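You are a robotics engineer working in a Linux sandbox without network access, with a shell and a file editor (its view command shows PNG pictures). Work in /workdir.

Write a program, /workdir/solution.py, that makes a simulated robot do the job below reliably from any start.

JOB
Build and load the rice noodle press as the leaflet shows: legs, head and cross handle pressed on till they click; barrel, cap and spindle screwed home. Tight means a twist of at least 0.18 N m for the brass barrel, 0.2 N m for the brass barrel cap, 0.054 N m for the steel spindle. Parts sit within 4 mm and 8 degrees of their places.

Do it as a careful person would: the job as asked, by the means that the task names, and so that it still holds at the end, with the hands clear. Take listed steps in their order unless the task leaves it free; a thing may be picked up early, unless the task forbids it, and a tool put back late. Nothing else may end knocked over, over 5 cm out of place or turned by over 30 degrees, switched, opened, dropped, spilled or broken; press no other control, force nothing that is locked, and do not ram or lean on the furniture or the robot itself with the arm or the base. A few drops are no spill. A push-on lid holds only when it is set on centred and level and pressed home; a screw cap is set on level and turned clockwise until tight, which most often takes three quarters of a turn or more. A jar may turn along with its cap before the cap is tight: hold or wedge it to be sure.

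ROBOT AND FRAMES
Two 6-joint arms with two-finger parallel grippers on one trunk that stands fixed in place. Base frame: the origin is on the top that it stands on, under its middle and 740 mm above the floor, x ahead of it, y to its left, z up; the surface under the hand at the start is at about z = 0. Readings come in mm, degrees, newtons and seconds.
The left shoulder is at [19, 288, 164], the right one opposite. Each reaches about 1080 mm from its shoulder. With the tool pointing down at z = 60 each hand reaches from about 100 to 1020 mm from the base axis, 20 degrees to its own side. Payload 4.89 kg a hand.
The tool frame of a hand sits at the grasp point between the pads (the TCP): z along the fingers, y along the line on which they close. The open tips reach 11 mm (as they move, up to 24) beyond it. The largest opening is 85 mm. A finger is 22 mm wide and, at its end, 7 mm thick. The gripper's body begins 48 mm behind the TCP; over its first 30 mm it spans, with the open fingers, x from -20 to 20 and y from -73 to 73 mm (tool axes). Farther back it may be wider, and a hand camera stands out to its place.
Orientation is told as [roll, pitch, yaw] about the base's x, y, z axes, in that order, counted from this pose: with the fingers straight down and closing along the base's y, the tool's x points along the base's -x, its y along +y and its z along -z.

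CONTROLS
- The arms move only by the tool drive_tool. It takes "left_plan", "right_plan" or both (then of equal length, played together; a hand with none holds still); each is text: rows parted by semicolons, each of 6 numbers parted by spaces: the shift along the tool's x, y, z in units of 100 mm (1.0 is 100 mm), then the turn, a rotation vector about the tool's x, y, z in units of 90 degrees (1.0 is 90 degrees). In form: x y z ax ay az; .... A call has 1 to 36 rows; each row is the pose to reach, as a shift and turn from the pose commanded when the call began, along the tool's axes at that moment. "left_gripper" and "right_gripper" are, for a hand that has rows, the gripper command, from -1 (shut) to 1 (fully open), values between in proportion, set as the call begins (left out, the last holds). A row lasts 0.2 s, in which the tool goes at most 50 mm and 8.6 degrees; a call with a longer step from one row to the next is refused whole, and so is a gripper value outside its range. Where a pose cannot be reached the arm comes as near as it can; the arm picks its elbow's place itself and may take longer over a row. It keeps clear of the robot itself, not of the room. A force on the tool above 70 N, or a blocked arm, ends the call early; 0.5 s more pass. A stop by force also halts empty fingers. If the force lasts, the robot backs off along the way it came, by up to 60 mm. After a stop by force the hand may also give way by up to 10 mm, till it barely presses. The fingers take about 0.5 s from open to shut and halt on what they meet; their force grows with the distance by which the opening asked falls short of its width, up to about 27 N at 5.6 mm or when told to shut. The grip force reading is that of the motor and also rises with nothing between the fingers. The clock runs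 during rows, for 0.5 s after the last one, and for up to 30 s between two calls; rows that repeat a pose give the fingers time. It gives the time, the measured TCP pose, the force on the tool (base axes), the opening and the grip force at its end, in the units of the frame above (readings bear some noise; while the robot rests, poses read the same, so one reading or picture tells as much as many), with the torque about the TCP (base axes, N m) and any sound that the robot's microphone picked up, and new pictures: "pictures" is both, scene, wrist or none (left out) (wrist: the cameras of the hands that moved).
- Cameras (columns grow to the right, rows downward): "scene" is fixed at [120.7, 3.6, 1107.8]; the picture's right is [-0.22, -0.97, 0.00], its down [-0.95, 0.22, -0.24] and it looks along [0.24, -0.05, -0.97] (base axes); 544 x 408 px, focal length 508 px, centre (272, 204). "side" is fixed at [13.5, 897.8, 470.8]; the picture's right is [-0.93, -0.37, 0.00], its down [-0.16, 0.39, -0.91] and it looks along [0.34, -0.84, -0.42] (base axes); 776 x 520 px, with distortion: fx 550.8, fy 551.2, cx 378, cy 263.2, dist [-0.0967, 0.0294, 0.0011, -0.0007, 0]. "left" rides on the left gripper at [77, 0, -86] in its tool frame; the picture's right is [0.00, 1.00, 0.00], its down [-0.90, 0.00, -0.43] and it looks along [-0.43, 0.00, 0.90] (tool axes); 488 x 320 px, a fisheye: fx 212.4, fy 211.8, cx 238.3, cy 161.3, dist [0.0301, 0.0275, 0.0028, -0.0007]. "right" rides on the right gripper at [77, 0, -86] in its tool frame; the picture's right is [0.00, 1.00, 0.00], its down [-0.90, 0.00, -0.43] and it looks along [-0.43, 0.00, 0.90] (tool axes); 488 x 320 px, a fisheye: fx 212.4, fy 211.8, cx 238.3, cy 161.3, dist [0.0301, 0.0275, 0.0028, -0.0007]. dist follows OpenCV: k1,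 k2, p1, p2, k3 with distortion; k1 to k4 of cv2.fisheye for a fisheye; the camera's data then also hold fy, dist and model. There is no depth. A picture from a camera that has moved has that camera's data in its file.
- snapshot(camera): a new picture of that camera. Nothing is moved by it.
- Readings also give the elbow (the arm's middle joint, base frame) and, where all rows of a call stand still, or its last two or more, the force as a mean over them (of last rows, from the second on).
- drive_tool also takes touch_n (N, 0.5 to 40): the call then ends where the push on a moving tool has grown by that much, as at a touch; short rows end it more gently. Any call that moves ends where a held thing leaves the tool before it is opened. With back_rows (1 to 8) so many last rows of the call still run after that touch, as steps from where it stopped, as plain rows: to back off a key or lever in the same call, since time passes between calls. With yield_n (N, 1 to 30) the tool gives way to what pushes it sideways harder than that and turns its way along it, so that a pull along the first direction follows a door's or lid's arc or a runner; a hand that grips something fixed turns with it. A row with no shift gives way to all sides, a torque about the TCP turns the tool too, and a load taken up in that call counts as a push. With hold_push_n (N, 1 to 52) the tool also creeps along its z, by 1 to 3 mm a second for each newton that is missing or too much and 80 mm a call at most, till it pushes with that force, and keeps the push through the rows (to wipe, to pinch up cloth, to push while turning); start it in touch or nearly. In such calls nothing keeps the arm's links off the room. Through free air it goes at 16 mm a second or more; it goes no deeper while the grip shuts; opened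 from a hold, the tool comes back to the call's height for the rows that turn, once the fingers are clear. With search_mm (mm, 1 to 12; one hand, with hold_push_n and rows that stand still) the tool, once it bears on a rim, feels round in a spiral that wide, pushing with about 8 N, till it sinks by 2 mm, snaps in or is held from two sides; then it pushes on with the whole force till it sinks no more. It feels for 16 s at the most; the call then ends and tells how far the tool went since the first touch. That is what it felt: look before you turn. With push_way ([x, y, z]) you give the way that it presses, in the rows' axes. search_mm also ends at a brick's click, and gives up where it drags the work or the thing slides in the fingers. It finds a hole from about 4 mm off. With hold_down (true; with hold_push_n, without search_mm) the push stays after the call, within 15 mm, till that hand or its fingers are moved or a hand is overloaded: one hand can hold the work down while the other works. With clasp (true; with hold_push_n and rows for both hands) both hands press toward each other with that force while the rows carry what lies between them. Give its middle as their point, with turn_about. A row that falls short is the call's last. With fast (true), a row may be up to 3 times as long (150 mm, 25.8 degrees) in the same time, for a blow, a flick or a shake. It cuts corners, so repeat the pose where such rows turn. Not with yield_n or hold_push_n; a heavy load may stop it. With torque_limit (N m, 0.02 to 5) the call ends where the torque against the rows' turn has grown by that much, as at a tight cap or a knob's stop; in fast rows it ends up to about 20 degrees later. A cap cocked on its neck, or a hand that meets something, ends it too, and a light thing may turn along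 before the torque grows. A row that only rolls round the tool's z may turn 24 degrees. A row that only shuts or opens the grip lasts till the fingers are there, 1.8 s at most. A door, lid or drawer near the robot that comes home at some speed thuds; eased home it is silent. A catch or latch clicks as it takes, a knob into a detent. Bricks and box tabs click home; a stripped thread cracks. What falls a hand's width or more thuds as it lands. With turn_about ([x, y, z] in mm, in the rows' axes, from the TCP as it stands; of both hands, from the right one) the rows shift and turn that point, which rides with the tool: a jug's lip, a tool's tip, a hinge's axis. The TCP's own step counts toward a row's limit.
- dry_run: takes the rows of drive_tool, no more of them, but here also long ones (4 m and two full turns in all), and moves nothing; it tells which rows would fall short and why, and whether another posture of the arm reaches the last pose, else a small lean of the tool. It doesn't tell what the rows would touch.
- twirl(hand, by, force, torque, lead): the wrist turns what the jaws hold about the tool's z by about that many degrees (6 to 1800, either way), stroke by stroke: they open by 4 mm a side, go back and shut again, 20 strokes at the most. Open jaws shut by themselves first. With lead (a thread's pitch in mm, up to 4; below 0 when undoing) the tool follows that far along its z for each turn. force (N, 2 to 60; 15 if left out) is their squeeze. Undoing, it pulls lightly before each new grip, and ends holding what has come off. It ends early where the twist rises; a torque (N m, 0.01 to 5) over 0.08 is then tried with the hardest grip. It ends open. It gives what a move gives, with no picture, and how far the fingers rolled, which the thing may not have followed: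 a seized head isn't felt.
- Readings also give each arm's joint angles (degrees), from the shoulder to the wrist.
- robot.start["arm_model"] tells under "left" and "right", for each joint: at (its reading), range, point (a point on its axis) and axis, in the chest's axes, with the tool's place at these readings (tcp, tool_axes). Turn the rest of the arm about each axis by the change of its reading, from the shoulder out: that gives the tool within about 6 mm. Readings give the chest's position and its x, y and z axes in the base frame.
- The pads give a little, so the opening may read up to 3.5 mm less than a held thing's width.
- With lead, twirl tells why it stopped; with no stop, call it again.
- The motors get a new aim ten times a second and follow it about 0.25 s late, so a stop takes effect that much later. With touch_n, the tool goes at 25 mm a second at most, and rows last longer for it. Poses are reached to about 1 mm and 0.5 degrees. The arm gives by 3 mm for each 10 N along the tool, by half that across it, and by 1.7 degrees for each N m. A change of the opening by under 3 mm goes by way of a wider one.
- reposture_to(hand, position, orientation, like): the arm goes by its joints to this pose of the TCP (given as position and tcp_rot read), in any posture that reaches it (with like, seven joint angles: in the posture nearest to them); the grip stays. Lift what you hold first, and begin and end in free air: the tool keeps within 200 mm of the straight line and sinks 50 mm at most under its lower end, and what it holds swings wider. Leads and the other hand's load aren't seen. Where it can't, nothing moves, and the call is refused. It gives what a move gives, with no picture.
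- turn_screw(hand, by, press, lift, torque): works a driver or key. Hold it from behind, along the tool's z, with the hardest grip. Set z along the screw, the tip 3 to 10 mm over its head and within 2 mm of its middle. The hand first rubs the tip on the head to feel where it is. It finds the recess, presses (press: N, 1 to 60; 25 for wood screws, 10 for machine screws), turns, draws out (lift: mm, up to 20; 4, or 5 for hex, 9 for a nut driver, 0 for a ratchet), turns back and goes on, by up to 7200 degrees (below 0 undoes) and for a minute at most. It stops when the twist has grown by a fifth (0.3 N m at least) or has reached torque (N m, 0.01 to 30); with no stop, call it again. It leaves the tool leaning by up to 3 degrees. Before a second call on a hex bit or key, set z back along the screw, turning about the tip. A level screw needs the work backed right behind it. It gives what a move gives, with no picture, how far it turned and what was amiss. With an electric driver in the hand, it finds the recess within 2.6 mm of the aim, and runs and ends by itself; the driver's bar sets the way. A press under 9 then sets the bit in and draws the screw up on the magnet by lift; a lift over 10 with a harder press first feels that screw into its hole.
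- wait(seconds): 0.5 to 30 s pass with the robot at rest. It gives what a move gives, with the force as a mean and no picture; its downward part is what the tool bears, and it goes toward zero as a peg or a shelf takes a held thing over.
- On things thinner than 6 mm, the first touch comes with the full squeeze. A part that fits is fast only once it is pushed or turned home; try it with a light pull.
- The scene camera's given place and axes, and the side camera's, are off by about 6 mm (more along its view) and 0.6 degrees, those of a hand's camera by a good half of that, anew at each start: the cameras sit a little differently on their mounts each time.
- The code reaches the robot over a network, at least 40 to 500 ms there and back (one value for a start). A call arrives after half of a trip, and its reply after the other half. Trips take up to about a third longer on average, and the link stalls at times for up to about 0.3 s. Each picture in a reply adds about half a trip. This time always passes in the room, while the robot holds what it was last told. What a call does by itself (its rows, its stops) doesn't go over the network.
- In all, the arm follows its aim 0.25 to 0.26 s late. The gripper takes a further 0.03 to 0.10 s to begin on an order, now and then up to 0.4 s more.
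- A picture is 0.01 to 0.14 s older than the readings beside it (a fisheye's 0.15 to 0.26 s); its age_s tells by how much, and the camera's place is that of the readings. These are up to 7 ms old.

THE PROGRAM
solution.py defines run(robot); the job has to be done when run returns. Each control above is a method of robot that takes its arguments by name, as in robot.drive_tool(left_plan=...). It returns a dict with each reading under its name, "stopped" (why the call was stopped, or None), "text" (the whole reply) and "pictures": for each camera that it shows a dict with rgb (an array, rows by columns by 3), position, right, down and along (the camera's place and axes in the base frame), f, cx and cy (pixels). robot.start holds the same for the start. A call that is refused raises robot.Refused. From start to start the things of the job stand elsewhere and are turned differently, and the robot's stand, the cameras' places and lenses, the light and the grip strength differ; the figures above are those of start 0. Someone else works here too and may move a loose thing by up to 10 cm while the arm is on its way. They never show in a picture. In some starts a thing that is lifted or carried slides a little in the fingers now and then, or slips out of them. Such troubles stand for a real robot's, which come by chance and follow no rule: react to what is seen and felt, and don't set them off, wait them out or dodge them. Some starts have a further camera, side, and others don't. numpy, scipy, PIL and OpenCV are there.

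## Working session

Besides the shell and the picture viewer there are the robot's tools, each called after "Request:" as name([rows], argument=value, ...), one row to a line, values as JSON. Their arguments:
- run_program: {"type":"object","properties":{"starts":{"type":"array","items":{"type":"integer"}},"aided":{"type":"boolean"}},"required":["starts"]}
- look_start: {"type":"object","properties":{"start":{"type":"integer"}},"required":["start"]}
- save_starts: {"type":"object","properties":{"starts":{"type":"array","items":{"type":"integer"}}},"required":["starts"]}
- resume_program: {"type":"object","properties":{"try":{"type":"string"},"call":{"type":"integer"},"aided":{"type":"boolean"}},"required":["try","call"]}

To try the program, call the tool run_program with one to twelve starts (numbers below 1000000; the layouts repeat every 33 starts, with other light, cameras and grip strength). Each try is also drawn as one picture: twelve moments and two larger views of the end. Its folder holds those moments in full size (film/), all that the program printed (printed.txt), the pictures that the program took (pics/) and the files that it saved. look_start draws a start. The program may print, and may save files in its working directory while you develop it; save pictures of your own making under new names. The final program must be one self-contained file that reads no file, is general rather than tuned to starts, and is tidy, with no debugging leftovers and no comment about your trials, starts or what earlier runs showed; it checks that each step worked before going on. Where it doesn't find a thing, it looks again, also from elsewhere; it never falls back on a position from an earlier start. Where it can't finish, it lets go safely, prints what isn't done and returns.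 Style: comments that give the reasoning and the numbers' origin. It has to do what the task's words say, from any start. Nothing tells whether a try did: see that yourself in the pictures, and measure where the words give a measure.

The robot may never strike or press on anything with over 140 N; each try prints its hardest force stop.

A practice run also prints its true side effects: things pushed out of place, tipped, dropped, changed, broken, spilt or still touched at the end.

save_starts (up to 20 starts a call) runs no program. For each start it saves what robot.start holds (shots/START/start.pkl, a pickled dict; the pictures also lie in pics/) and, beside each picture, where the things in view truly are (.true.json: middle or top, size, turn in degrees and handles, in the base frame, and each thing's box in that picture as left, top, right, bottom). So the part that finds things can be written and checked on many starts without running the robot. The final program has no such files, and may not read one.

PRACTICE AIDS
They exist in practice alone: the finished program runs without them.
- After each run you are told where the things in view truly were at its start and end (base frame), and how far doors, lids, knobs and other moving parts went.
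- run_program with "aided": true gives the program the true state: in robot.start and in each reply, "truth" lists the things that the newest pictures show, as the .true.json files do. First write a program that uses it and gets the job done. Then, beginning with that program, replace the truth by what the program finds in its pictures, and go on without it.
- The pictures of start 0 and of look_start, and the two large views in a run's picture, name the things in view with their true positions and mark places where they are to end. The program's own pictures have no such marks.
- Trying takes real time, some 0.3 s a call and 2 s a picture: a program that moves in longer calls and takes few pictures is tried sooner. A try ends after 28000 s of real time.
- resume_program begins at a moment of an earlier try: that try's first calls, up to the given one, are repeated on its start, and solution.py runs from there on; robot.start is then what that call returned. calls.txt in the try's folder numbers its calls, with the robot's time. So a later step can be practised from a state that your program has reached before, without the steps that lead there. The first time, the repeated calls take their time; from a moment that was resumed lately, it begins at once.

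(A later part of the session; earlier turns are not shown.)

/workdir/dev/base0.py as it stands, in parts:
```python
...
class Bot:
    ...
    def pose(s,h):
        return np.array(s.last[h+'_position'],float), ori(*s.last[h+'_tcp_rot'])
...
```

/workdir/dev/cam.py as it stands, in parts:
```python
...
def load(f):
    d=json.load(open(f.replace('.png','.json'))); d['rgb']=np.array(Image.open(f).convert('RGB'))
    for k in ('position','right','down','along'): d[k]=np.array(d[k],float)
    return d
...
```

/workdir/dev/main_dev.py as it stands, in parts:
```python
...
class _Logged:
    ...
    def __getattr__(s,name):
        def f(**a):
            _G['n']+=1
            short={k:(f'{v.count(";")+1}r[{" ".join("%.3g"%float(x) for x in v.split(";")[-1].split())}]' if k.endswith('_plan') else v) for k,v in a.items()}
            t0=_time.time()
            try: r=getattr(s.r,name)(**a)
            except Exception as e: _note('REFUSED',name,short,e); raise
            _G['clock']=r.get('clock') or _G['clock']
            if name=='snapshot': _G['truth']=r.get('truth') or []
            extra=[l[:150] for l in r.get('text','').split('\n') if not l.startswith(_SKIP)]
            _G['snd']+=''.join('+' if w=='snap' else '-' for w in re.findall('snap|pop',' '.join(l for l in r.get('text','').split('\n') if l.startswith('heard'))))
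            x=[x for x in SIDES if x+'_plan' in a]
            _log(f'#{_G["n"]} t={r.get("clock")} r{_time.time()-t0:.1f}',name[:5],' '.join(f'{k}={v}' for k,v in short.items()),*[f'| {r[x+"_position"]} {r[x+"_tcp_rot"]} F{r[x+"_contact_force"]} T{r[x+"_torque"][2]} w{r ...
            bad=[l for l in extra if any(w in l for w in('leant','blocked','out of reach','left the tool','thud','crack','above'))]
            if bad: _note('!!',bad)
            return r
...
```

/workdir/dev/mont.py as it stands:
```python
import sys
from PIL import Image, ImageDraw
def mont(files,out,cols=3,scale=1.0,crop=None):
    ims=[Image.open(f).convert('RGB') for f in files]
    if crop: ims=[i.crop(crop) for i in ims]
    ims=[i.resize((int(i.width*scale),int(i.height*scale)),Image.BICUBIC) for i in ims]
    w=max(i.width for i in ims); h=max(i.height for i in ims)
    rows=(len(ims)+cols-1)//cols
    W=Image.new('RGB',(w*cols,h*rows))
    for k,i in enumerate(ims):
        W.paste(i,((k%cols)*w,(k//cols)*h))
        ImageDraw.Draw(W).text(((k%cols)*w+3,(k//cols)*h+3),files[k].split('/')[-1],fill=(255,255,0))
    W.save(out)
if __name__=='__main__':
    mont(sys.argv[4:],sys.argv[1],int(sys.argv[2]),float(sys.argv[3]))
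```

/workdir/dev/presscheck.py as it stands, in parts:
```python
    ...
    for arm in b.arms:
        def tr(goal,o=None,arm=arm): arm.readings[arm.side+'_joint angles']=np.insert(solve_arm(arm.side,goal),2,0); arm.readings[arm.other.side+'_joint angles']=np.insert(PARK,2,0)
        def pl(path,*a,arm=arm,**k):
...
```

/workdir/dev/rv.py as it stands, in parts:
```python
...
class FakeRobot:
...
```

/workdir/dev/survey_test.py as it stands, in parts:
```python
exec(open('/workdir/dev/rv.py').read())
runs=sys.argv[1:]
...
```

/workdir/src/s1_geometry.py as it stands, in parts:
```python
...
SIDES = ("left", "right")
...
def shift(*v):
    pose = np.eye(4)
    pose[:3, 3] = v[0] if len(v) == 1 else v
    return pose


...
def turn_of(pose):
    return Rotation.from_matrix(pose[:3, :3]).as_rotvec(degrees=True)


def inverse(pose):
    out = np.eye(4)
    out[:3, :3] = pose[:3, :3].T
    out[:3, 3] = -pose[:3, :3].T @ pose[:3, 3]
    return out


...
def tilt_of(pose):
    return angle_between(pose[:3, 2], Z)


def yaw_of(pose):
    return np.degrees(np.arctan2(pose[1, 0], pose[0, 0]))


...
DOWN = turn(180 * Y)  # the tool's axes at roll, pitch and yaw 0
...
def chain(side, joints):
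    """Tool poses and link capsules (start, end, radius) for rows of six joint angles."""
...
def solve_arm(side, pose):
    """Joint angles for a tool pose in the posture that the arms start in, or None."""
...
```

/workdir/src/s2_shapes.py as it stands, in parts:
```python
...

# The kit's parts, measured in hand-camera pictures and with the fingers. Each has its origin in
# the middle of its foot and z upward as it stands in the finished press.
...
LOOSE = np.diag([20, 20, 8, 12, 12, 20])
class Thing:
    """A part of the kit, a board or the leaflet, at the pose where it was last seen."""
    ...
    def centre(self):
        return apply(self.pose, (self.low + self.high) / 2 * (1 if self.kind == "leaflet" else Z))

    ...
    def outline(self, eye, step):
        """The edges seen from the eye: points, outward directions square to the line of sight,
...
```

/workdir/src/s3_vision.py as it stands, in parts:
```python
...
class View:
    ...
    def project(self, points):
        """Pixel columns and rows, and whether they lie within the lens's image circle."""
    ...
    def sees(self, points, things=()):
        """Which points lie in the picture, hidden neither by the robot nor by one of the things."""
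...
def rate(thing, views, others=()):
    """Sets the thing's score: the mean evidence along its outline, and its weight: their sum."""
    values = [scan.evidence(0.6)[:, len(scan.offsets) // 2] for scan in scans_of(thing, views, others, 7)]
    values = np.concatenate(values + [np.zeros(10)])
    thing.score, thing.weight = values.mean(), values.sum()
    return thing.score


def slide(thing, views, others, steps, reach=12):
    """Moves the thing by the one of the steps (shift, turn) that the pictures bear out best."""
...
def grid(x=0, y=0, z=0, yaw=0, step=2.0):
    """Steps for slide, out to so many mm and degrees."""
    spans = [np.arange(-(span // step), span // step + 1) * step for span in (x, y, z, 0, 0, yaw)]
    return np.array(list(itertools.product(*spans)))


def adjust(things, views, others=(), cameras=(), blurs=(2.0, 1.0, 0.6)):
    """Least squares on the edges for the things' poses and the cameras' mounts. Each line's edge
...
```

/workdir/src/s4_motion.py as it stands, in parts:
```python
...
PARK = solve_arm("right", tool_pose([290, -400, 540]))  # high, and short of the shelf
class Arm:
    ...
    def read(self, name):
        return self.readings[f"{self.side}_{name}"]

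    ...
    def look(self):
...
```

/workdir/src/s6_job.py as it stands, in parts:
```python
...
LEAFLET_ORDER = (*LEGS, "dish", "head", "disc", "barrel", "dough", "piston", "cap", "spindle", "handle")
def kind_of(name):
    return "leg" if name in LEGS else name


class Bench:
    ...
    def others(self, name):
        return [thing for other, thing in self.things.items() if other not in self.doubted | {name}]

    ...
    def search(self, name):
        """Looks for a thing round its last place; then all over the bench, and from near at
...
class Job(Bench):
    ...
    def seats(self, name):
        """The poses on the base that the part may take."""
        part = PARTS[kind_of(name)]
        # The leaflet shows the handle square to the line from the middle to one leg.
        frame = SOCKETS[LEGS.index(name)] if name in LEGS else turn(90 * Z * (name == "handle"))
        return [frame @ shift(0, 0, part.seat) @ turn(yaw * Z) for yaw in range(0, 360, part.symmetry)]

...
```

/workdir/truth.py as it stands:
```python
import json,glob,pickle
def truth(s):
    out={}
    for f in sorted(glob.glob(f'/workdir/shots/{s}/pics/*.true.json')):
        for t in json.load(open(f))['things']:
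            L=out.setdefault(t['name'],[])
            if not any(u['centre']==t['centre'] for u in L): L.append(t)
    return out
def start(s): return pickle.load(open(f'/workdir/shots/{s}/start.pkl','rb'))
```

```bash
cd /workdir/runs/038_start1006/pics && python3 ../../../dev/mont.py /tmp/m1.png 3 0.9 347_right.png 355_right.png 370_right.png 372_right.png 374_right.png 383_right.png 400_right.png 402_right.png 432_right.png 493_right.png 503_right.png 587_right.png; cd ../../038_start1010/pics && python3 ../../../dev/mont.py /tmp/m2.png 3 0.9 173_left.png 175_left.png 178_left.png 180_left.png 187_left.png 194_left.png; awk '{printf "%s:%s%s ", $1,$2,substr($4,1,1)}' ../calls.txt | cut -d' ' -f135-200
```

```text
135:342.7d 136:346.5d 137:347.7d 138:349.1d 139:351.2d 140:352.3d 141:354.4d 142:357.2d 143:357.7s 144:361.9d 145:362.4s 146:366.8d 147:367.3s 148:371.3d 149:371.8s 150:401.8d 151:406.1d 152:411.3d 153:414.0d 154:416.4d 155:416.8s 156:420.8d 157:421.4s 158:425.3d 159:425.7s 160:429.3d 161:429.8s 162:460.7d 163:465.0d 164:470.1d 165:472.7d 166:475.2d 167:475.7s 168:479.9d 169:480.4s 170:484.4d 171:484.9s 172:488.5d 173:489.0s 174:522.7d 175:527.0d 176:532.1d 177:534.8d 178:537.2d 179:537.7s 180:541.8d 181:542.2s 182:546.6d 183:547.2s 184:551.0d 185:551.5s 186:584.7d 187:589.0d 188:594.3d 189:596.8d 190:599.3d 191:599.9s 192:604.0d 193:604.5s 194:608.9d 195:609.4s 196:613.4d 197:613.9s 198:648.7d 199:653.1d 200:658.2d
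```

View /tmp/m1.png

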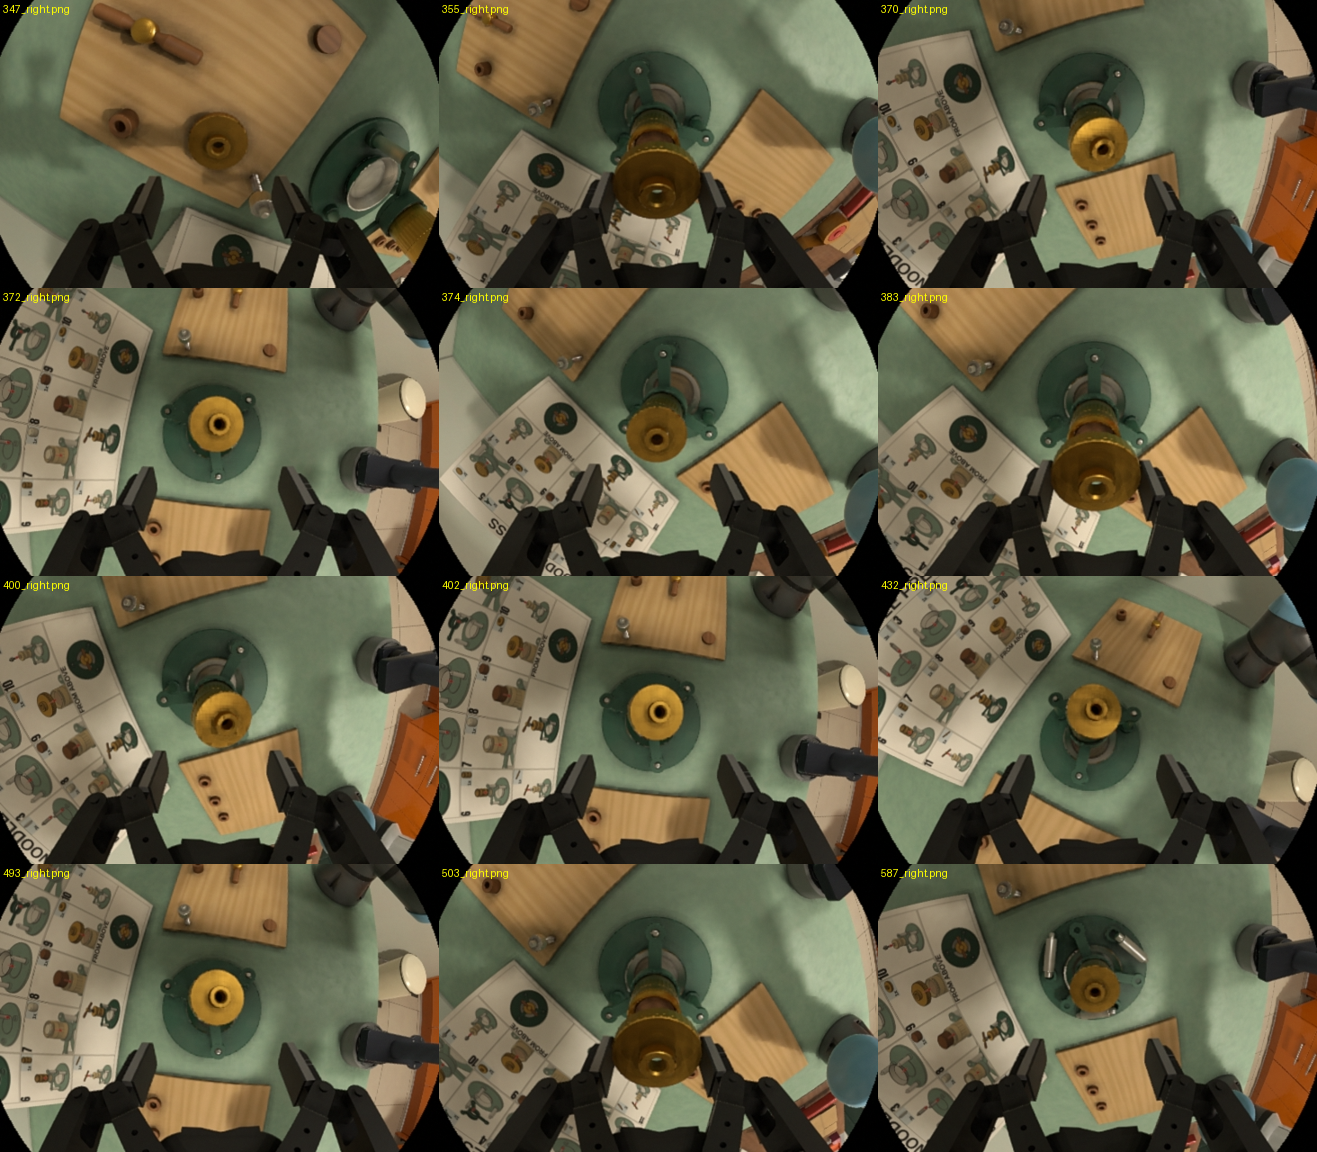

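View /tmp/m2.png

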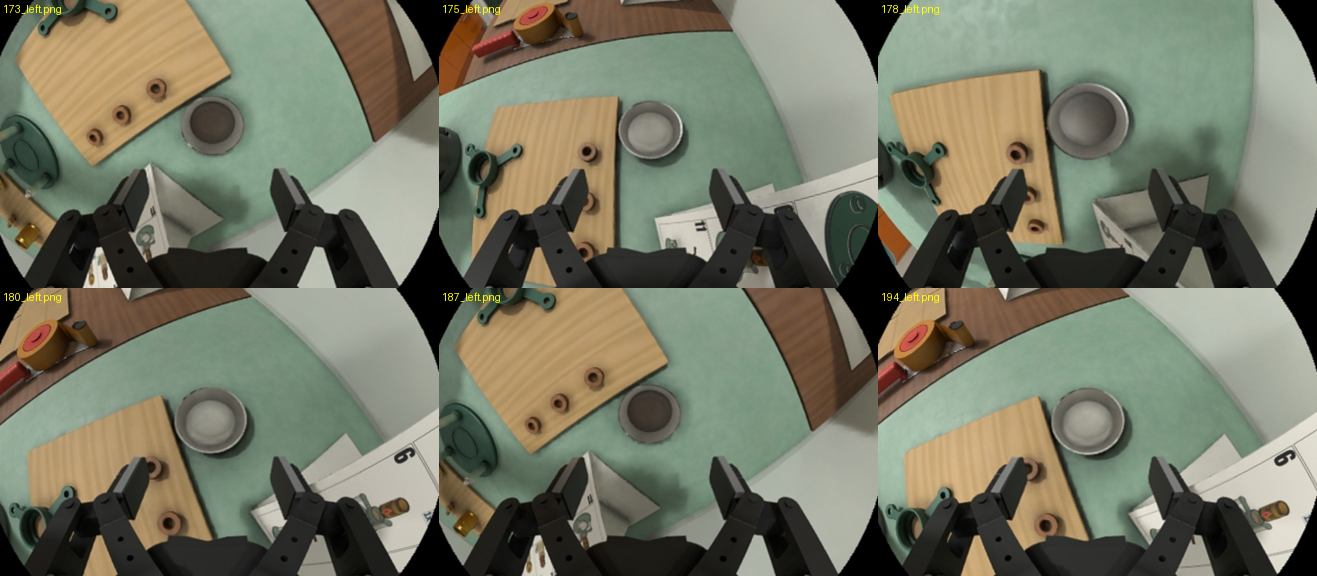

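```bash
cd /workdir && cat runs/038_start1006/pics/370_right.json; cat dev/ds.py; cat > dev/pv.py <<'EOF'
# views from the pics/ of a run without views.pkl
exec(open('/workdir/dev/rv.py').read())
import json
from PIL import Image
from truth import start
def pic_of(f):
    p=json.load(open(f[:-4]+'.json')); p=p.get('camera',p) if isinstance(p.get('camera'),dict) else p
    p['rgb']=np.array(Image.open(f).convert('RGB')); return p
def campose(p):
    g=shift(p['position']); g[:3,:3]=Rotation.from_matrix(np.array([p[n] for n in('right','down','along')],float).T).as_matrix(); return g
class Replay:
    def __init__(s,run):
        s.dir=f'/workdir/runs/{run}/pics/'; st=start(0); s.job=Job(FakeRobot(st))
        s.mount={a.side:inverse(a.pose)@campose(st['pictures'][a.side]) for a in s.job.arms}
        s.names=[os.path.basename(f)[:-4] for f in sorted(glob.glob(s.dir+'*.png')) if '000_' not in f]
    def view(s,name,opening=85):
        name=next(n for n in s.names if n.startswith('%03d'%name)) if isinstance(name,int) else name
        side=name.split('_')[1]; p=pic_of(s.dir+name+'.png'); arm=s.job.arms[SIDES.index(side)]
        tool=campose(p)@inverse(s.mount[side]); j=solve_arm(side,tool); R=s.job.readings
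        R[side+'_position']=tool[:3,3]; R[side+'_tcp_rot']=Rotation.from_matrix((tool@DOWN)[:3,:3]).as_euler('xyz',degrees=True)
        if j is not None: R[side+'_joint angles']=np.insert(j,2,0)
        R[side+'_grip_width']=opening; o=arm.other.side; t=chain(o,PARK)[0][0]
        R[o+'_joint angles']=np.insert(PARK,2,0); R[o+'_position']=t[:3,3]; R[o+'_tcp_rot']=[0,0,0]
        arm.call=lambda *a,**k:dict(pictures={side:p}); v=arm.look(); v.name=name; v.tool=tool; return v
    def survey(s,n=16):
        vs=[s.view(x) for x in s.names[:n]]; s.job.sweep=lambda *a:vs; s.job.survey()
        for n,t in s.job.things.items(): print(n,t.centre.round(1),'%.2f t%.0f y%.0f'%(t.score,tilt_of(t.pose),yaw_of(t.pose)),end='; ')
        print(s.job.doubted,s.job.room.right_edge)
def draw(v,things,scale=2):
    im=cv2.resize(np.array(v.picture['rgb']),None,fx=scale,fy=scale,interpolation=cv2.INTER_CUBIC)
    for t in things:
        pts=t.outline(v.eye,3)[0]; pts=pts[v.sees(pts,[o for o in things if o is not t])]
        for c,r in zip(*v.project(pts)[:2]): cv2.circle(im,(int((c+.5)*scale),int((r+.5)*scale)),1,(255,0,255),-1)
    return im
EOF
cd runs/038_start1006/pics && python3 ../../../dev/mont.py /tmp/m1.png 4 2 dummy 2>/dev/null; python3 - <<'EOF'
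import sys; sys.path.insert(0,'/workdir/dev')
from mont import mont
mont([f'{n}_right.png' for n in (259,297,316,345,355,370,374,400)],'/tmp/m1.png',4,2,(160,40,330,240))
EOF
```

```text
{"position": [315.9, -97.1, 329.4], "right": [-0.967, 0.2543, 0.008], "down": [0.2333, 0.8736, 0.4272], "along": [0.1016, 0.415, -0.9041], "f": 212.4, "cx": 238.3, "cy": 161.3, "fy": 211.8, "dist": [0.0301, 0.0275, 0.0028, -0.0007], "model": "fisheye", "age_s": 0.215}import sys,glob,pickle,time,os
src=''.join(open(f).read() for f in sorted(glob.glob('/workdir/src/s[123]*.py')))
exec(compile(src,'mod','exec'))
from PIL import Image
NAME={'noodle press base':'base','noodle dish':'dish','pierced brass disc':'disc','rice dough roll':'dough','wooden piston':'piston','steel leg':'leg','three-armed press head':'head','brass barrel':'barrel','brass barrel cap':'cap','steel spindle':'spindle','cross handle':'handle','noodle press leaflet':'leaflet','press barrel board':'right board','press frame board':'left board'}
def true_thing(t):
    k=NAME[t['name']]; c=np.array(t['centre']); P=shift(c[0],c[1],t['foot_top_z'][0])@turn((t['yaw']+90)*Z)
    if k=='head': P=P@shift(-18,0,0)
    if k=='leaflet': P=P@shift(-97,0,0)
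    if k=='handle': P=P@turn(90*Z)
    th=Thing(k,P); th.truth=t; return th
def hand_mask(tool,op):
    h=hand_spheres(op); h=h[h[:,0]<50]; return np.c_[apply(tool,h[:,:3]),h[:,3]+1.5]
def dataset(f):
    D=pickle.load(open(f,'rb')); cams={s:Camera() for s in SIDES}; views=[]; T={}
    for d in D:
        sp=hand_mask(d['tool'],d['opening']); q=solve_arm(d['side'],d['tool'])
        if q is not None:
            c,r=link_spheres(chain(d['side'],q)[1][:6]); sp=np.vstack([sp,np.c_[c[0],r]])
        v=View(d['pic'],cams[d['side']],sp); v.side=d['side']; v.tag=d['tag']; v.tool=d['tool']; v.truth=d.get('truth'); views.append(v)
        for t in d.get('truth') or []:
            if t['name'] in NAME:
                key=t['name']+(str(round(t['centre'][1]/30)) if t['name']=='steel leg' else '')
                T[key]=t
    for s in SIDES: learn_table_colour([v for v in views if v.side==s and v.tag=='survey'])
    return views,cams,[true_thing(t) for t in T.values()]
def crop(view,thing,others=(),n=300,size=None,draw=True,more=()):
    c=thing.centre; a=unit(c-view.eye); r=unit(np.cross(a,Z if abs(a[2])<.97 else X)); d=np.cross(a,r); size=size or 2.1*thing.radius
    g=(np.arange(n)-n/2+.5)*size/n
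    u,v,_=view.project(c+g[None,:,None]*r+g[:,None,None]*d)
    im=np.clip(cv2.remap(view.rgb,u,v,cv2.INTER_CUBIC)-6,0,255).astype(np.uint8).copy()
    if draw:
      for th in (thing,*more):
        p,out,t,b,_=th.outline(view.eye,size/n*5); k=view.sees(p,others); p,b=p[k],b[k]
        q=view.eye+(p-view.eye)*((c-view.eye)@a/((p-view.eye)@a))[:,None]-c
        for x,y,bb in zip(q@r/size*n+n/2-.5,q@d/size*n+n/2-.5,b):
            if 0<=x<n-1 and 0<=y<n-1: im[int(round(y)),int(round(x))]=(255,0,0) if bb else (0,255,255)
    return im
def sheet(ims,cols,path):
    while len(ims)%cols: ims=ims+[np.zeros_like(ims[0])]
    Image.fromarray(np.vstack([np.hstack(ims[i:i+cols]) for i in range(0,len(ims),cols)])).save(path)
FILES=sorted(glob.glob('/workdir/runs/011_*/data.pkl'))
np.set_printoptions(precision=2,suppress=True,linewidth=150,legacy='1.25')
def calibrated(f,redo=False):
    views,cams,things=dataset(f); c='/tmp/cal_'+f.split('/')[-2]+'.pkl'
    if redo or not os.path.exists(c):
        big=[t for t in things if t.kind in('base','left board','right board')]
        rest=[t for t in things if t not in big and t.truth['tilt']<1 and t.kind!='leaflet']
        vs=[v for v in views if v.tag in('survey','calib')]
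        adjust(big,vs,rest,list(cams.values()),(4,2,1,0.6))
        for t in rest: adjust([t],close(views,t,5),big+rest)
        pickle.dump(([t.pose for t in things],[x.error for x in cams.values()]),open(c,'wb'))
    P,E=pickle.load(open(c,'rb'))
    for t,p in zip(things,P): t.pose=p
    for x,e in zip(cams.values(),E): x.error=e
    return views,cams,things
def close(views,t,n):
    vs=[v for v in views if v.sees(t.centre[None])[0]]
    return sorted(vs,key=lambda v:np.linalg.norm(v.eye-t.centre))[:n]
```

View /tmp/m1.png

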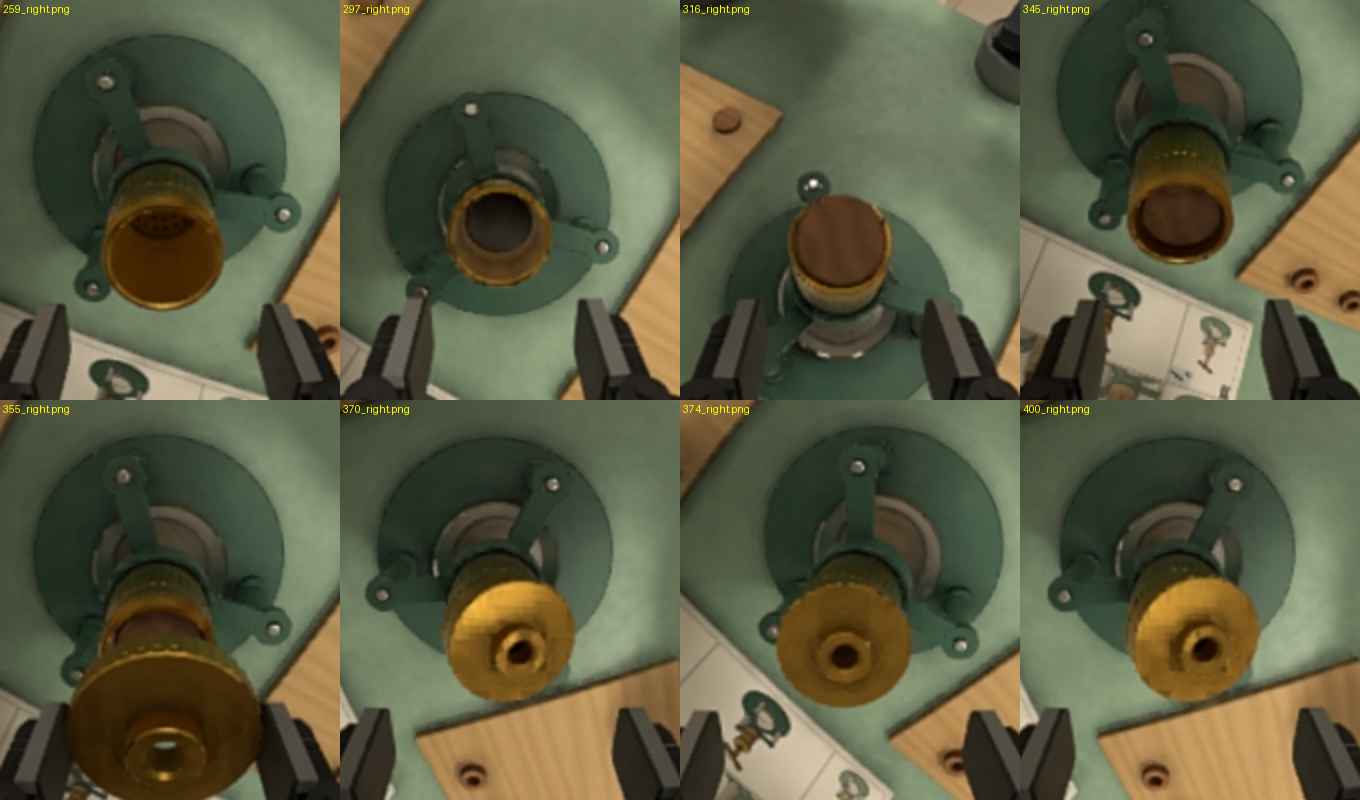

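```bash
cd /workdir && for d in runs/037_* runs/035_* runs/032_*; do echo -n "$d: "; grep -h "gripper=0.2188" $d/log.txt | sed 's/.* w\([0-9.]*\) f\([0-9.]*\).*/\1\/\2/' | tr '\n' ' '; echo; done; grep -h -B8 -A3 -m1 "gripper=0.2188" runs/037_start118/log.txt | cut -c1-260
```

```text
runs/037_start118: 59.3/26.3 59.3/26.0 59.3/26.0 59.7/26.3 59.1/26.1 59.1/23.2 58.7/22.7 
runs/037_start120: 59.3/39.4 59.3/39.3 59.5/38.8 58.8/39.3 59.3/39.2 59.7/39.1 
runs/037_start122: 59.3/28.6 58.3/23.3 59.2/29.1 59.4/28.4 59.1/28.2 58.1/22.7 
runs/037_start124: 59.2/20.1 59.6/24.5 59.5/24.9 59.6/24.1 58.4/19.8 59.0/22.6 
runs/037_start125: 59.2/24.4 59.2/21.6 59.0/22.0 59.7/24.6 59.3/22.0 59.5/24.7 
runs/037_start128: 59.6/35.6 59.5/34.9 58.7/35.4 58.7/34.9 59.6/35.0 59.6/35.6 
runs/037_start130: 59.2/22.5 59.7/22.7 59.5/22.7 59.1/22.4 59.2/22.7 59.6/22.3 
runs/037_start131: 58.2/25.1 59.4/34.1 59.2/34.5 59.3/34.7 58.4/25.6 59.2/29.9 
runs/037_start135: 58.0/32.9 59.1/31.8 59.5/32.9 59.4/32.4 58.2/32.6 59.3/32.8 
runs/037_start46: 59.6/40.3 59.4/39.6 58.3/40.6 59.3/40.6 59.7/40.7 59.4/40.2 
runs/037_start47: 59.5/36.5 59.4/35.7 59.1/37.1 59.4/36.2 59.1/36.1 59.5/36.3 
runs/037_start63: 59.1/24.8 59.8/24.8 59.7/24.8 59.4/24.5 59.6/24.7 59.7/24.7 
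runs/035_start46: 
runs/035_start47: 59.6/36.8 59.9/36.3 59.0/36.0 59.5/36.5 59.7/36.7 59.1/36.6 58.9/35.5 
runs/035_start63: 59.2/24.2 59.3/24.4 59.6/24.8 59.2/24.7 59.4/24.7 59.6/24.6 
runs/035_start66: 58.8/30.1 58.9/30.5 59.4/31.0 59.5/30.7 58.9/30.7 58.9/30.3 59.8/30.7 
runs/035_start67: 59.5/32.3 58.9/32.6 59.7/32.3 59.9/32.5 58.8/32.3 59.5/32.7 
runs/035_start68: 59.0/34.1 58.7/34.0 59.3/34.5 59.6/34.2 58.8/34.5 58.6/35.1 
runs/035_start69: 58.2/34.1 59.5/41.9 59.7/41.9 59.1/42.6 58.1/34.4 58.9/42.3 
runs/035_start74: 60.0/41.0 58.9/40.5 59.7/41.4 59.0/40.9 59.1/41.4 59.7/41.3 
runs/035_start82: 59.2/33.6 59.8/33.2 58.9/33.4 59.2/33.2 59.8/33.4 58.6/33.5 59.0/33.4 
runs/035_start84: 59.4/32.7 58.9/33.3 58.7/33.7 59.5/33.9 59.5/33.7 58.9/33.4 
runs/035_start86: 59.5/26.2 59.6/26.0 58.8/26.5 59.1/27.0 59.4/26.7 59.5/26.5 
runs/035_start90: 58.8/43.0 59.7/42.7 59.5/43.5 59.1/43.4 58.8/43.1 59.3/43.2 
runs/032_start10: 59.3/24.6 58.9/24.6 59.3/24.0 59.2/25.0 59.5/24.8 59.3/24.6 
runs/032_start15: 
runs/032_start16: 59.4/40.9 59.1/41.7 59.2/41.4 59.4/41.7 59.5/41.0 59.3/41.1 
runs/032_start18: 59.6/36.6 58.5/36.0 59.0/36.1 59.4/36.6 59.7/36.5 59.3/35.8 
runs/032_start22: 59.5/22.1 58.9/22.2 59.3/22.6 59.6/21.8 59.1/22.3 59.3/21.6 59.0/22.4 
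runs/032_start24: 58.8/24.8 59.7/24.2 59.6/25.0 58.9/24.7 59.2/25.0 59.7/24.8 
runs/032_start28: 58.8/31.0 58.9/34.1 59.8/34.6 59.4/34.6 59.3/34.2 59.4/35.3 
runs/032_start4: 59.1/30.8 59.3/30.5 59.7/31.0 59.6/30.1 58.7/30.4 59.3/30.6 
runs/032_start5: 
runs/032_start7: 59.2/30.4 59.6/30.7 59.5/30.8 58.7/30.3 59.3/30.7 59.6/30.2 59.5/30.6 
runs/032_start8: 59.1/39.2 58.9/39.0 59.5/39.2 59.3/39.4 59.1/38.7 58.9/39.4 59.1/39.3 
runs/032_start9: 59.1/29.4 59.0/29.5 59.7/29.6 59.6/28.9 59.1/29.1 58.7/25.2 
#300 t=603.8 r2.0 drive left_plan=1r[-0.00319 -0.00323 0.00098 0 0 0] | [264.5, 75.4, 182.9] [-0.6, 0.4, -48.0] F[1.2, -0.2, -2.0] T-0.01 w59.6 f32.7 
#301 t=605.7 r5.3 drive touch_n=4 left_plan=8r[-0.00066 0.00083 0.102 0 0 0] | [264.5, 74.9, 175.8] [-0.6, 0.4, -48.0] F[0.2, -0.5, -2.3] T0.01 w59.6 f32.7 ['heard: pop, pop, pop, pop', "stopped in row 6 (left hand): the force on the tool changed by as much as
* [301|606] lower True calls 1 xyz [-0.2 -0.9  6.1] clicked 0
#302 t=608.3 r11.9 drive hold_push_n=4 push_way=[-0.007, 0.0105, 0.9999] left_plan=10r[-0.00479 0.00866 -4e-05 -0.00551 0.00041 0.8] | [265.7, 75.4, 175.2] [-0.3, 0.0, -120.0] F[-2.4, -2.0, 0.4] T0.03 w59.6 f32.7 
#303 t=609.5 r3.6 drive left_plan=1r[0 0 0 0 0 0] left_gripper=0.6188235294117646 | [265.4, 75.4, 174.0] [-0.4, 0.0, -120.1] F[-0.7, 0.5, -0.5] T0.01 w68.7 f0.1 ['heard: snap, snap']
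#304 t=611.4 r2.7 drive left_plan=6r[0 0 0.0233 -0 0 -1.34] | [265.7, 75.4, 172.3] [0.2, 0.1, 0.6] F[0.2, 0.0, -0.4] T0.02 w68.7 f0.1 
#305 t=612.5 r1.5 drive left_plan=2r[0.00734 -0.0081 -0.00403 0.00155 -0.00079 0.00467] | [265.8, 75.6, 172.2] [-0.3, 0.2, -0.2] F[-0.1, -0.3, 0.8] T0.01 w68.7 f0.2 
#306 t=613.5 r1.5 drive left_plan=2r[0.00793 -0.00965 -0.00464 0 0 0] | [264.4, 74.7, 173.2] [-0.3, 0.2, -0.2] F[-0.2, 0.3, -0.5] T-0.01 w68.7 f0.1 
#307 t=614.7 r4.4 drive left_plan=1r[0 0 0 0 0 0] left_gripper=0.21882352941176464 | [264.2, 73.8, 173.0] [-0.1, 0.1, -0.2] F[-2.4, 0.4, 0.6] T0.03 w59.3 f26.3 ['heard: pop, pop']
#308 t=617.0 r10.6 drive left_plan=8r[0 0 0.0197 0 -0 1.93] | [265.0, 73.9, 171.9] [-0.1, 0.1, -174.0] F[1.2, -0.3, 3.6] T0.0 w59.3 f25.8 
#309 t=618.1 r3.3 drive left_plan=1r[0 0 0 0 0 0] left_gripper=0.6188235294117646 | [264.9, 74.4, 171.0] [0.0, 0.1, -174.0] F[-0.1, -0.4, 0.3] T0.0 w69.2 f0.0 ['heard: snap, snap']
#310 t=620.4 r4.0 drive left_plan=8r[0 0 -0.00129 -0 0 -1.93] | [264.3, 73.7, 171.2] [-0.1, -0.2, 0.0] F[0.8, 0.6, 0.0] T-0.02 w69.2 f0.1 
```

```bash
cd /workdir && cat > /tmp/t1.py <<'EOF'
exec(open('/workdir/dev/pv.py').read())
r=Replay('038_start1010'); r.survey(); j=r.job
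pickle.dump(({n:(t.kind,t.pose) for n,t in j.things.items()},[(a.camera.error,a.camera.table) for a in j.arms],j.room.right_edge,j.doubted),open('/tmp/s1010.pkl','wb'))
EOF
cat > /tmp/t2.py <<'EOF'
exec(open('/workdir/dev/pv.py').read())
r=Replay('038_start1006'); r.survey(); j=r.job
pickle.dump(({n:(t.kind,t.pose) for n,t in j.things.items()},[(a.camera.error,a.camera.table) for a in j.arms],j.room.right_edge,j.doubted),open('/tmp/s1006.pkl','wb'))
EOF
python3 /tmp/t1.py > /tmp/a.txt 2>&1 & python3 /tmp/t2.py; wait; cat /tmp/a.txt
```

```text
leaflet [579.3 -14.4 131.9] 1.10 t0 y-0; base [336.2 -22.    9.8] 0.98 t0 y108; left board [315.9 265.3  12.4] 1.12 t0 y4; right board [ 341.  -299.9   17.4] 1.31 t0 y1; leg 1 [412.  182.1  49.7] 0.71 t0 y4; leg 2 [407.1 252.2  49.7] 0.70 t0 y4; leg 3 [402.3 321.8  49.7] 0.57 t0 y4; disc [ 248.9 -211.5   22.6] 0.78 t0 y1; handle [ 336.7 -355.1   26.5] 1.04 t0 y92; head [233.9 376.6  23.3] 0.54 t0 y89; dish [317.5 171.3  21.2] 1.16 t0 y0; barrel [ 500.1 -384.7   38.5] 0.99 t17 y-0; cap [ 397.2 -245.3   23. ] 1.04 t0 y1; piston [ 217.6 -453.4   13. ] 1.30 t0 y1; dough [ 169.3 -215.8   17. ] 1.32 t0 y-0; spindle [ 415.5 -183.4   44. ] 0.71 t0 y0; set() -615.0
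leaflet [593.   54.1 131.9] 0.43 t0 y4; base [305.9  35.2  10. ] 0.90 t0 y5; left board [340.3 337.9  12.2] 1.14 t0 y-9; right board [ 342.2 -240.1   17.4] 1.31 t0 y-2; leg 1 [415.2 234.8  49.8] 0.72 t0 y-10; leg 2 [426.1 303.6  49.7] 0.69 t0 y-9; leg 3 [437.3 372.7  49.6] 0.64 t0 y-9; disc [ 255.5 -146.7   22.7] 0.82 t0 y-2; handle [ 334.5 -294.6   26.5] 1.02 t0 y88; head [238.7 374.7  23.3] 0.50 t0 y19; dish [531.2 393.5   9.3] 0.83 t0 y0; barrel [ 410.4 -248.9   46. ] 0.82 t0 y2; cap [ 145.8 -125.6   11. ] 0.95 t0 y0; piston [ 211.8 -360.7   25. ] 1.33 t0 y-1; dough [ 497.6 -256.4   17. ] 1.40 t0 y1; spindle [ 498.2 -371.6   10.2] 1.01 t82 y86; set() -585.0
```

```bash
cd /workdir && cat >> dev/pv.py <<'EOF'
def restored(run,f):
    r=Replay(run); j=r.job; T,C,e,d=pickle.load(open(f,'rb'))
    j.things.update({n:Thing(k,p) for n,(k,p) in T.items()}); j.room.right_edge,j.room.left_edge=e,e+1170
    for a,(x,t) in zip(j.arms,C): a.camera.error,a.camera.table=x,t
    return r,j
def build_up_to(j,last):
    for n in LEAFLET_ORDER[:LEAFLET_ORDER.index(last)+1]:
        j.built[n]=j.seats(n)[0]; j.things[n]=Thing(kind_of(n),j.things['base'].pose@j.built[n])
EOF
cat > /tmp/t2.py <<'EOF'
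exec(open('/workdir/dev/pv.py').read())
r,j=restored('038_start1006','/tmp/s1006.pkl'); build_up_to(j,'cap')
for ns in ((370,372,374),(400,402,404),(430,432,434),(459,461,464),(490,493,495)):
    vs=[r.view(n,o) for n,o in zip(ns,(70,85,76))]
    for n in ('cap','head'):
        t=Thing(n,j.things[n].pose); t.play=LOOSE; slide(t,vs,j.others(n),grid(8,8,12)); adjust([t],vs,j.others(n)); rate(t,vs,j.others(n))
        print(ns,n,t.pose[:3,3],turn_of(t.pose@inverse(j.things[n].pose)),'%.2f'%t.score)
    print('   tool after back off',vs[0].tool[:3,3],vs[0].tool[:3,2]*57,solve_arm('right',vs[0].tool),'hover',vs[2].tool[:3,3],vs[2].tool[:3,2]*57)
for n in (355,383,414,445,474,503):
    v=r.view(n,60); print(n,v.tool[:3,3],v.tool[:3,2]*57,solve_arm('right',v.tool))
EOF
python3 /tmp/t2.py; python3 - <<'EOF'
import re,glob
for f in sorted(glob.glob('/workdir/runs/03[257]_*/log.txt')):
    L=[l for l in open(f) if l.startswith('#')]; o=[]
    for a,b in zip(L,L[1:]):
        if re.search('gripper=0.(6188|6423)',b):
            o.append('%.1f'%(float(re.search('t=([\d.]+)',b)[1])-float(re.search('t=([\d.]+)',a)[1])))
    print(f.split('/')[-2],' '.join(o),end=' | ')
EOF
```

```text
(370, 372, 374) cap [331.9 -20.7 149.2] [ -4.4 -14.2   0.2] 0.83
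(370, 372, 374) head [336.2 -22.3  70.2] [ 1.  -0.4 -0. ] 0.46
   tool after back off [335.5 -22.9 243.6] [ -0.5   0.  -57. ] [ 39.   -1.7 106.9 104.8  89.7 -36.3] hover [311.3 -14.3 238. ] [ 12.7  -5.9 -55.2]
(400, 402, 404) cap [331.  -21.5 149.5] [ -2.2 -16.1   0.3] 0.81
(400, 402, 404) head [336.4 -22.3  70.3] [ 0.9 -0.3 -0.1] 0.45
   tool after back off [335.9 -23.6 243.2] [ -0.1   0.  -57. ] [ 39.   -1.9 107.2 105.2  89.9 -36.1] hover [309.  -18.2 237.7] [ 14.2  -4.1 -55. ]
(430, 432, 434) cap [330.9 -20.8 149.6] [ -4.1 -16.2   0.1] 0.81
(430, 432, 434) head [336.2 -22.3  70.5] [ 1.  -0.5 -0.1] 0.44
   tool after back off [335.2 -22.1 242.7] [ -0.2  -0.2 -57. ] [ 39.3  -1.6 106.9 105.   90.  -35.6] hover [306.9 -15.3 237.7] [ 15.3  -4.8 -54.7]
(459, 461, 464) cap [331.8 -21.  149.4] [ -5.9 -13.1   0. ] 0.84
(459, 461, 464) head [336.2 -22.4  70.5] [ 1.  -0.5  0.1] 0.41
   tool after back off [335.1 -23.7 243.7] [  0.2   0.4 -57. ] [ 39.   -2.2 107.6 105.7  89.8 -35.7] hover [312.8 -12.3 237.3] [ 12.   -7.3 -55.2]
(490, 493, 495) cap [331.2 -21.8 149.6] [ -2.  -15.1   0.3] 0.88
(490, 493, 495) head [336.3 -22.   70. ] [ 0.5 -0.6 -0.1] 0.42
   tool after back off [336.3 -22.6 243.2] [ -0.4  -0.3 -57. ] [ 39.1  -1.5 106.7 104.7  90.  -36. ] hover [309.3 -17.1 238.9] [ 13.4  -4.  -55.3]
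355 [333.2 -22.9 223.1] [  0.9   0.1 -57. ] [ 39.6  -1.5 110.1 109.4  90.5   6.2]
383 [333.4 -24.9 218.8] [  0.5  -0.2 -57. ] [ 39.4  -1.3 110.4 109.4  90.5  -9.1]
414 [333.8 -24.6 218.8] [  0.9   0.  -57. ] [ 39.4  -1.4 110.7 110.   90.6  -9.2]
445 [333.1 -23.3 220. ] [  0.7  -0.1 -57. ] [ 39.6  -1.3 110.3 109.5  90.5  -9.2]
474 [334.1 -23.8 219.1] [  0.7  -0.4 -57. ] [ 39.6  -1.1 110.2 109.4  90.8  -8.6]
503 [333.4 -23.5 219.3] [  0.7  -0.2 -57. ] [ 39.6  -1.2 110.3 109.5  90.7  -9. ]
032_start10 1.3 2.0 1.3 1.1 2.0 2.0 2.0 | 032_start15  | 032_start16 1.7 1.0 1.9 1.0 1.0 1.3 1.0 | 032_start18 1.1 1.5 1.0 1.0 1.0 1.0 1.4 | 032_start22 2.0 1.4 1.8 1.4 1.0 1.4 1.0 1.0 | 032_start24 1.8 1.6 1.6 1.1 1.2 1.6 1.2 | 032_start28 2.1 1.1 1.1 1.5 2.0 2.0 1.1 | 032_start4 1.6 1.0 1.9 1.0 1.5 1.4 1.5 1.4 | 032_start5  | 032_start7 1.3 1.3 1.3 1.7 1.2 1.2 1.2 1.4 1.2 | 032_start8 1.6 1.9 1.0 1.0 1.8 1.0 1.4 1.0 | 032_start9 1.3 1.2 1.6 1.6 1.7 1.2 1.1 1.6 | 035_start46  | 035_start47 1.3 1.1 1.5 1.5 1.1 2.0 1.1 1.4 1.1 | 035_start63 1.5 1.3 1.3 1.3 1.6 1.3 1.2 1.7 | 035_start66 1.6 1.0 1.0 1.4 1.9 2.0 1.9 1.0 1.5 | 035_start67 2.1 1.1 1.8 1.5 1.1 1.1 1.1 | 035_start68 1.7 1.6 1.1 1.1 1.5 1.5 1.7 | 035_start69 2.2 1.0 1.4 1.0 1.0 1.4 0.9 1.4 | 035_start74 1.5 1.4 0.9 1.0 1.4 0.9 1.4 | 035_start82 1.5 0.9 1.4 1.4 1.0 0.9 1.0 0.9 | 035_start84 1.4 1.2 1.3 1.7 1.3 1.3 1.6 | 035_start86 1.6 1.0 1.0 1.5 1.4 1.9 1.9 | 035_start90 1.8 1.5 1.9 1.1 1.5 1.2 1.4 | 037_start118 1.2 1.1 1.1 1.0 1.0 1.1 1.0 1.0 | 037_start120 2.0 1.0 1.4 1.0 1.5 1.0 1.0 1.0 | 037_start122 1.7 1.9 1.1 1.5 1.2 1.5 1.5 | 037_start124 1.3 1.1 1.1 1.2 1.5 1.1 1.1 | 037_start125 1.3 1.0 1.5 1.5 1.1 1.1 1.1 | 037_start128 2.0 1.0 1.4 1.8 1.0 2.2 1.4 | 037_start130 2.3 1.8 1.8 1.7 1.3 1.4 1.3 | 037_start131 2.4 1.3 1.3 1.3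 1.3 1.3 1.8 | 037_start135 1.3 1.0 1.5 1.0 1.5 1.0 1.8 1.5 | 037_start46 1.7 1.6 1.6 2.0 1.1 1.6 1.5 | 037_start47 2.1 1.0 1.1 1.5 1.0 1.5 1.4 1.0 | 037_start63 2.0 1.4 1.7 2.1 2.1 1.4 2.1 1.3 | <stdin>:6: SyntaxWarning: invalid escape sequence '\d'
<stdin>:6: SyntaxWarning: invalid escape sequence '\d'
```

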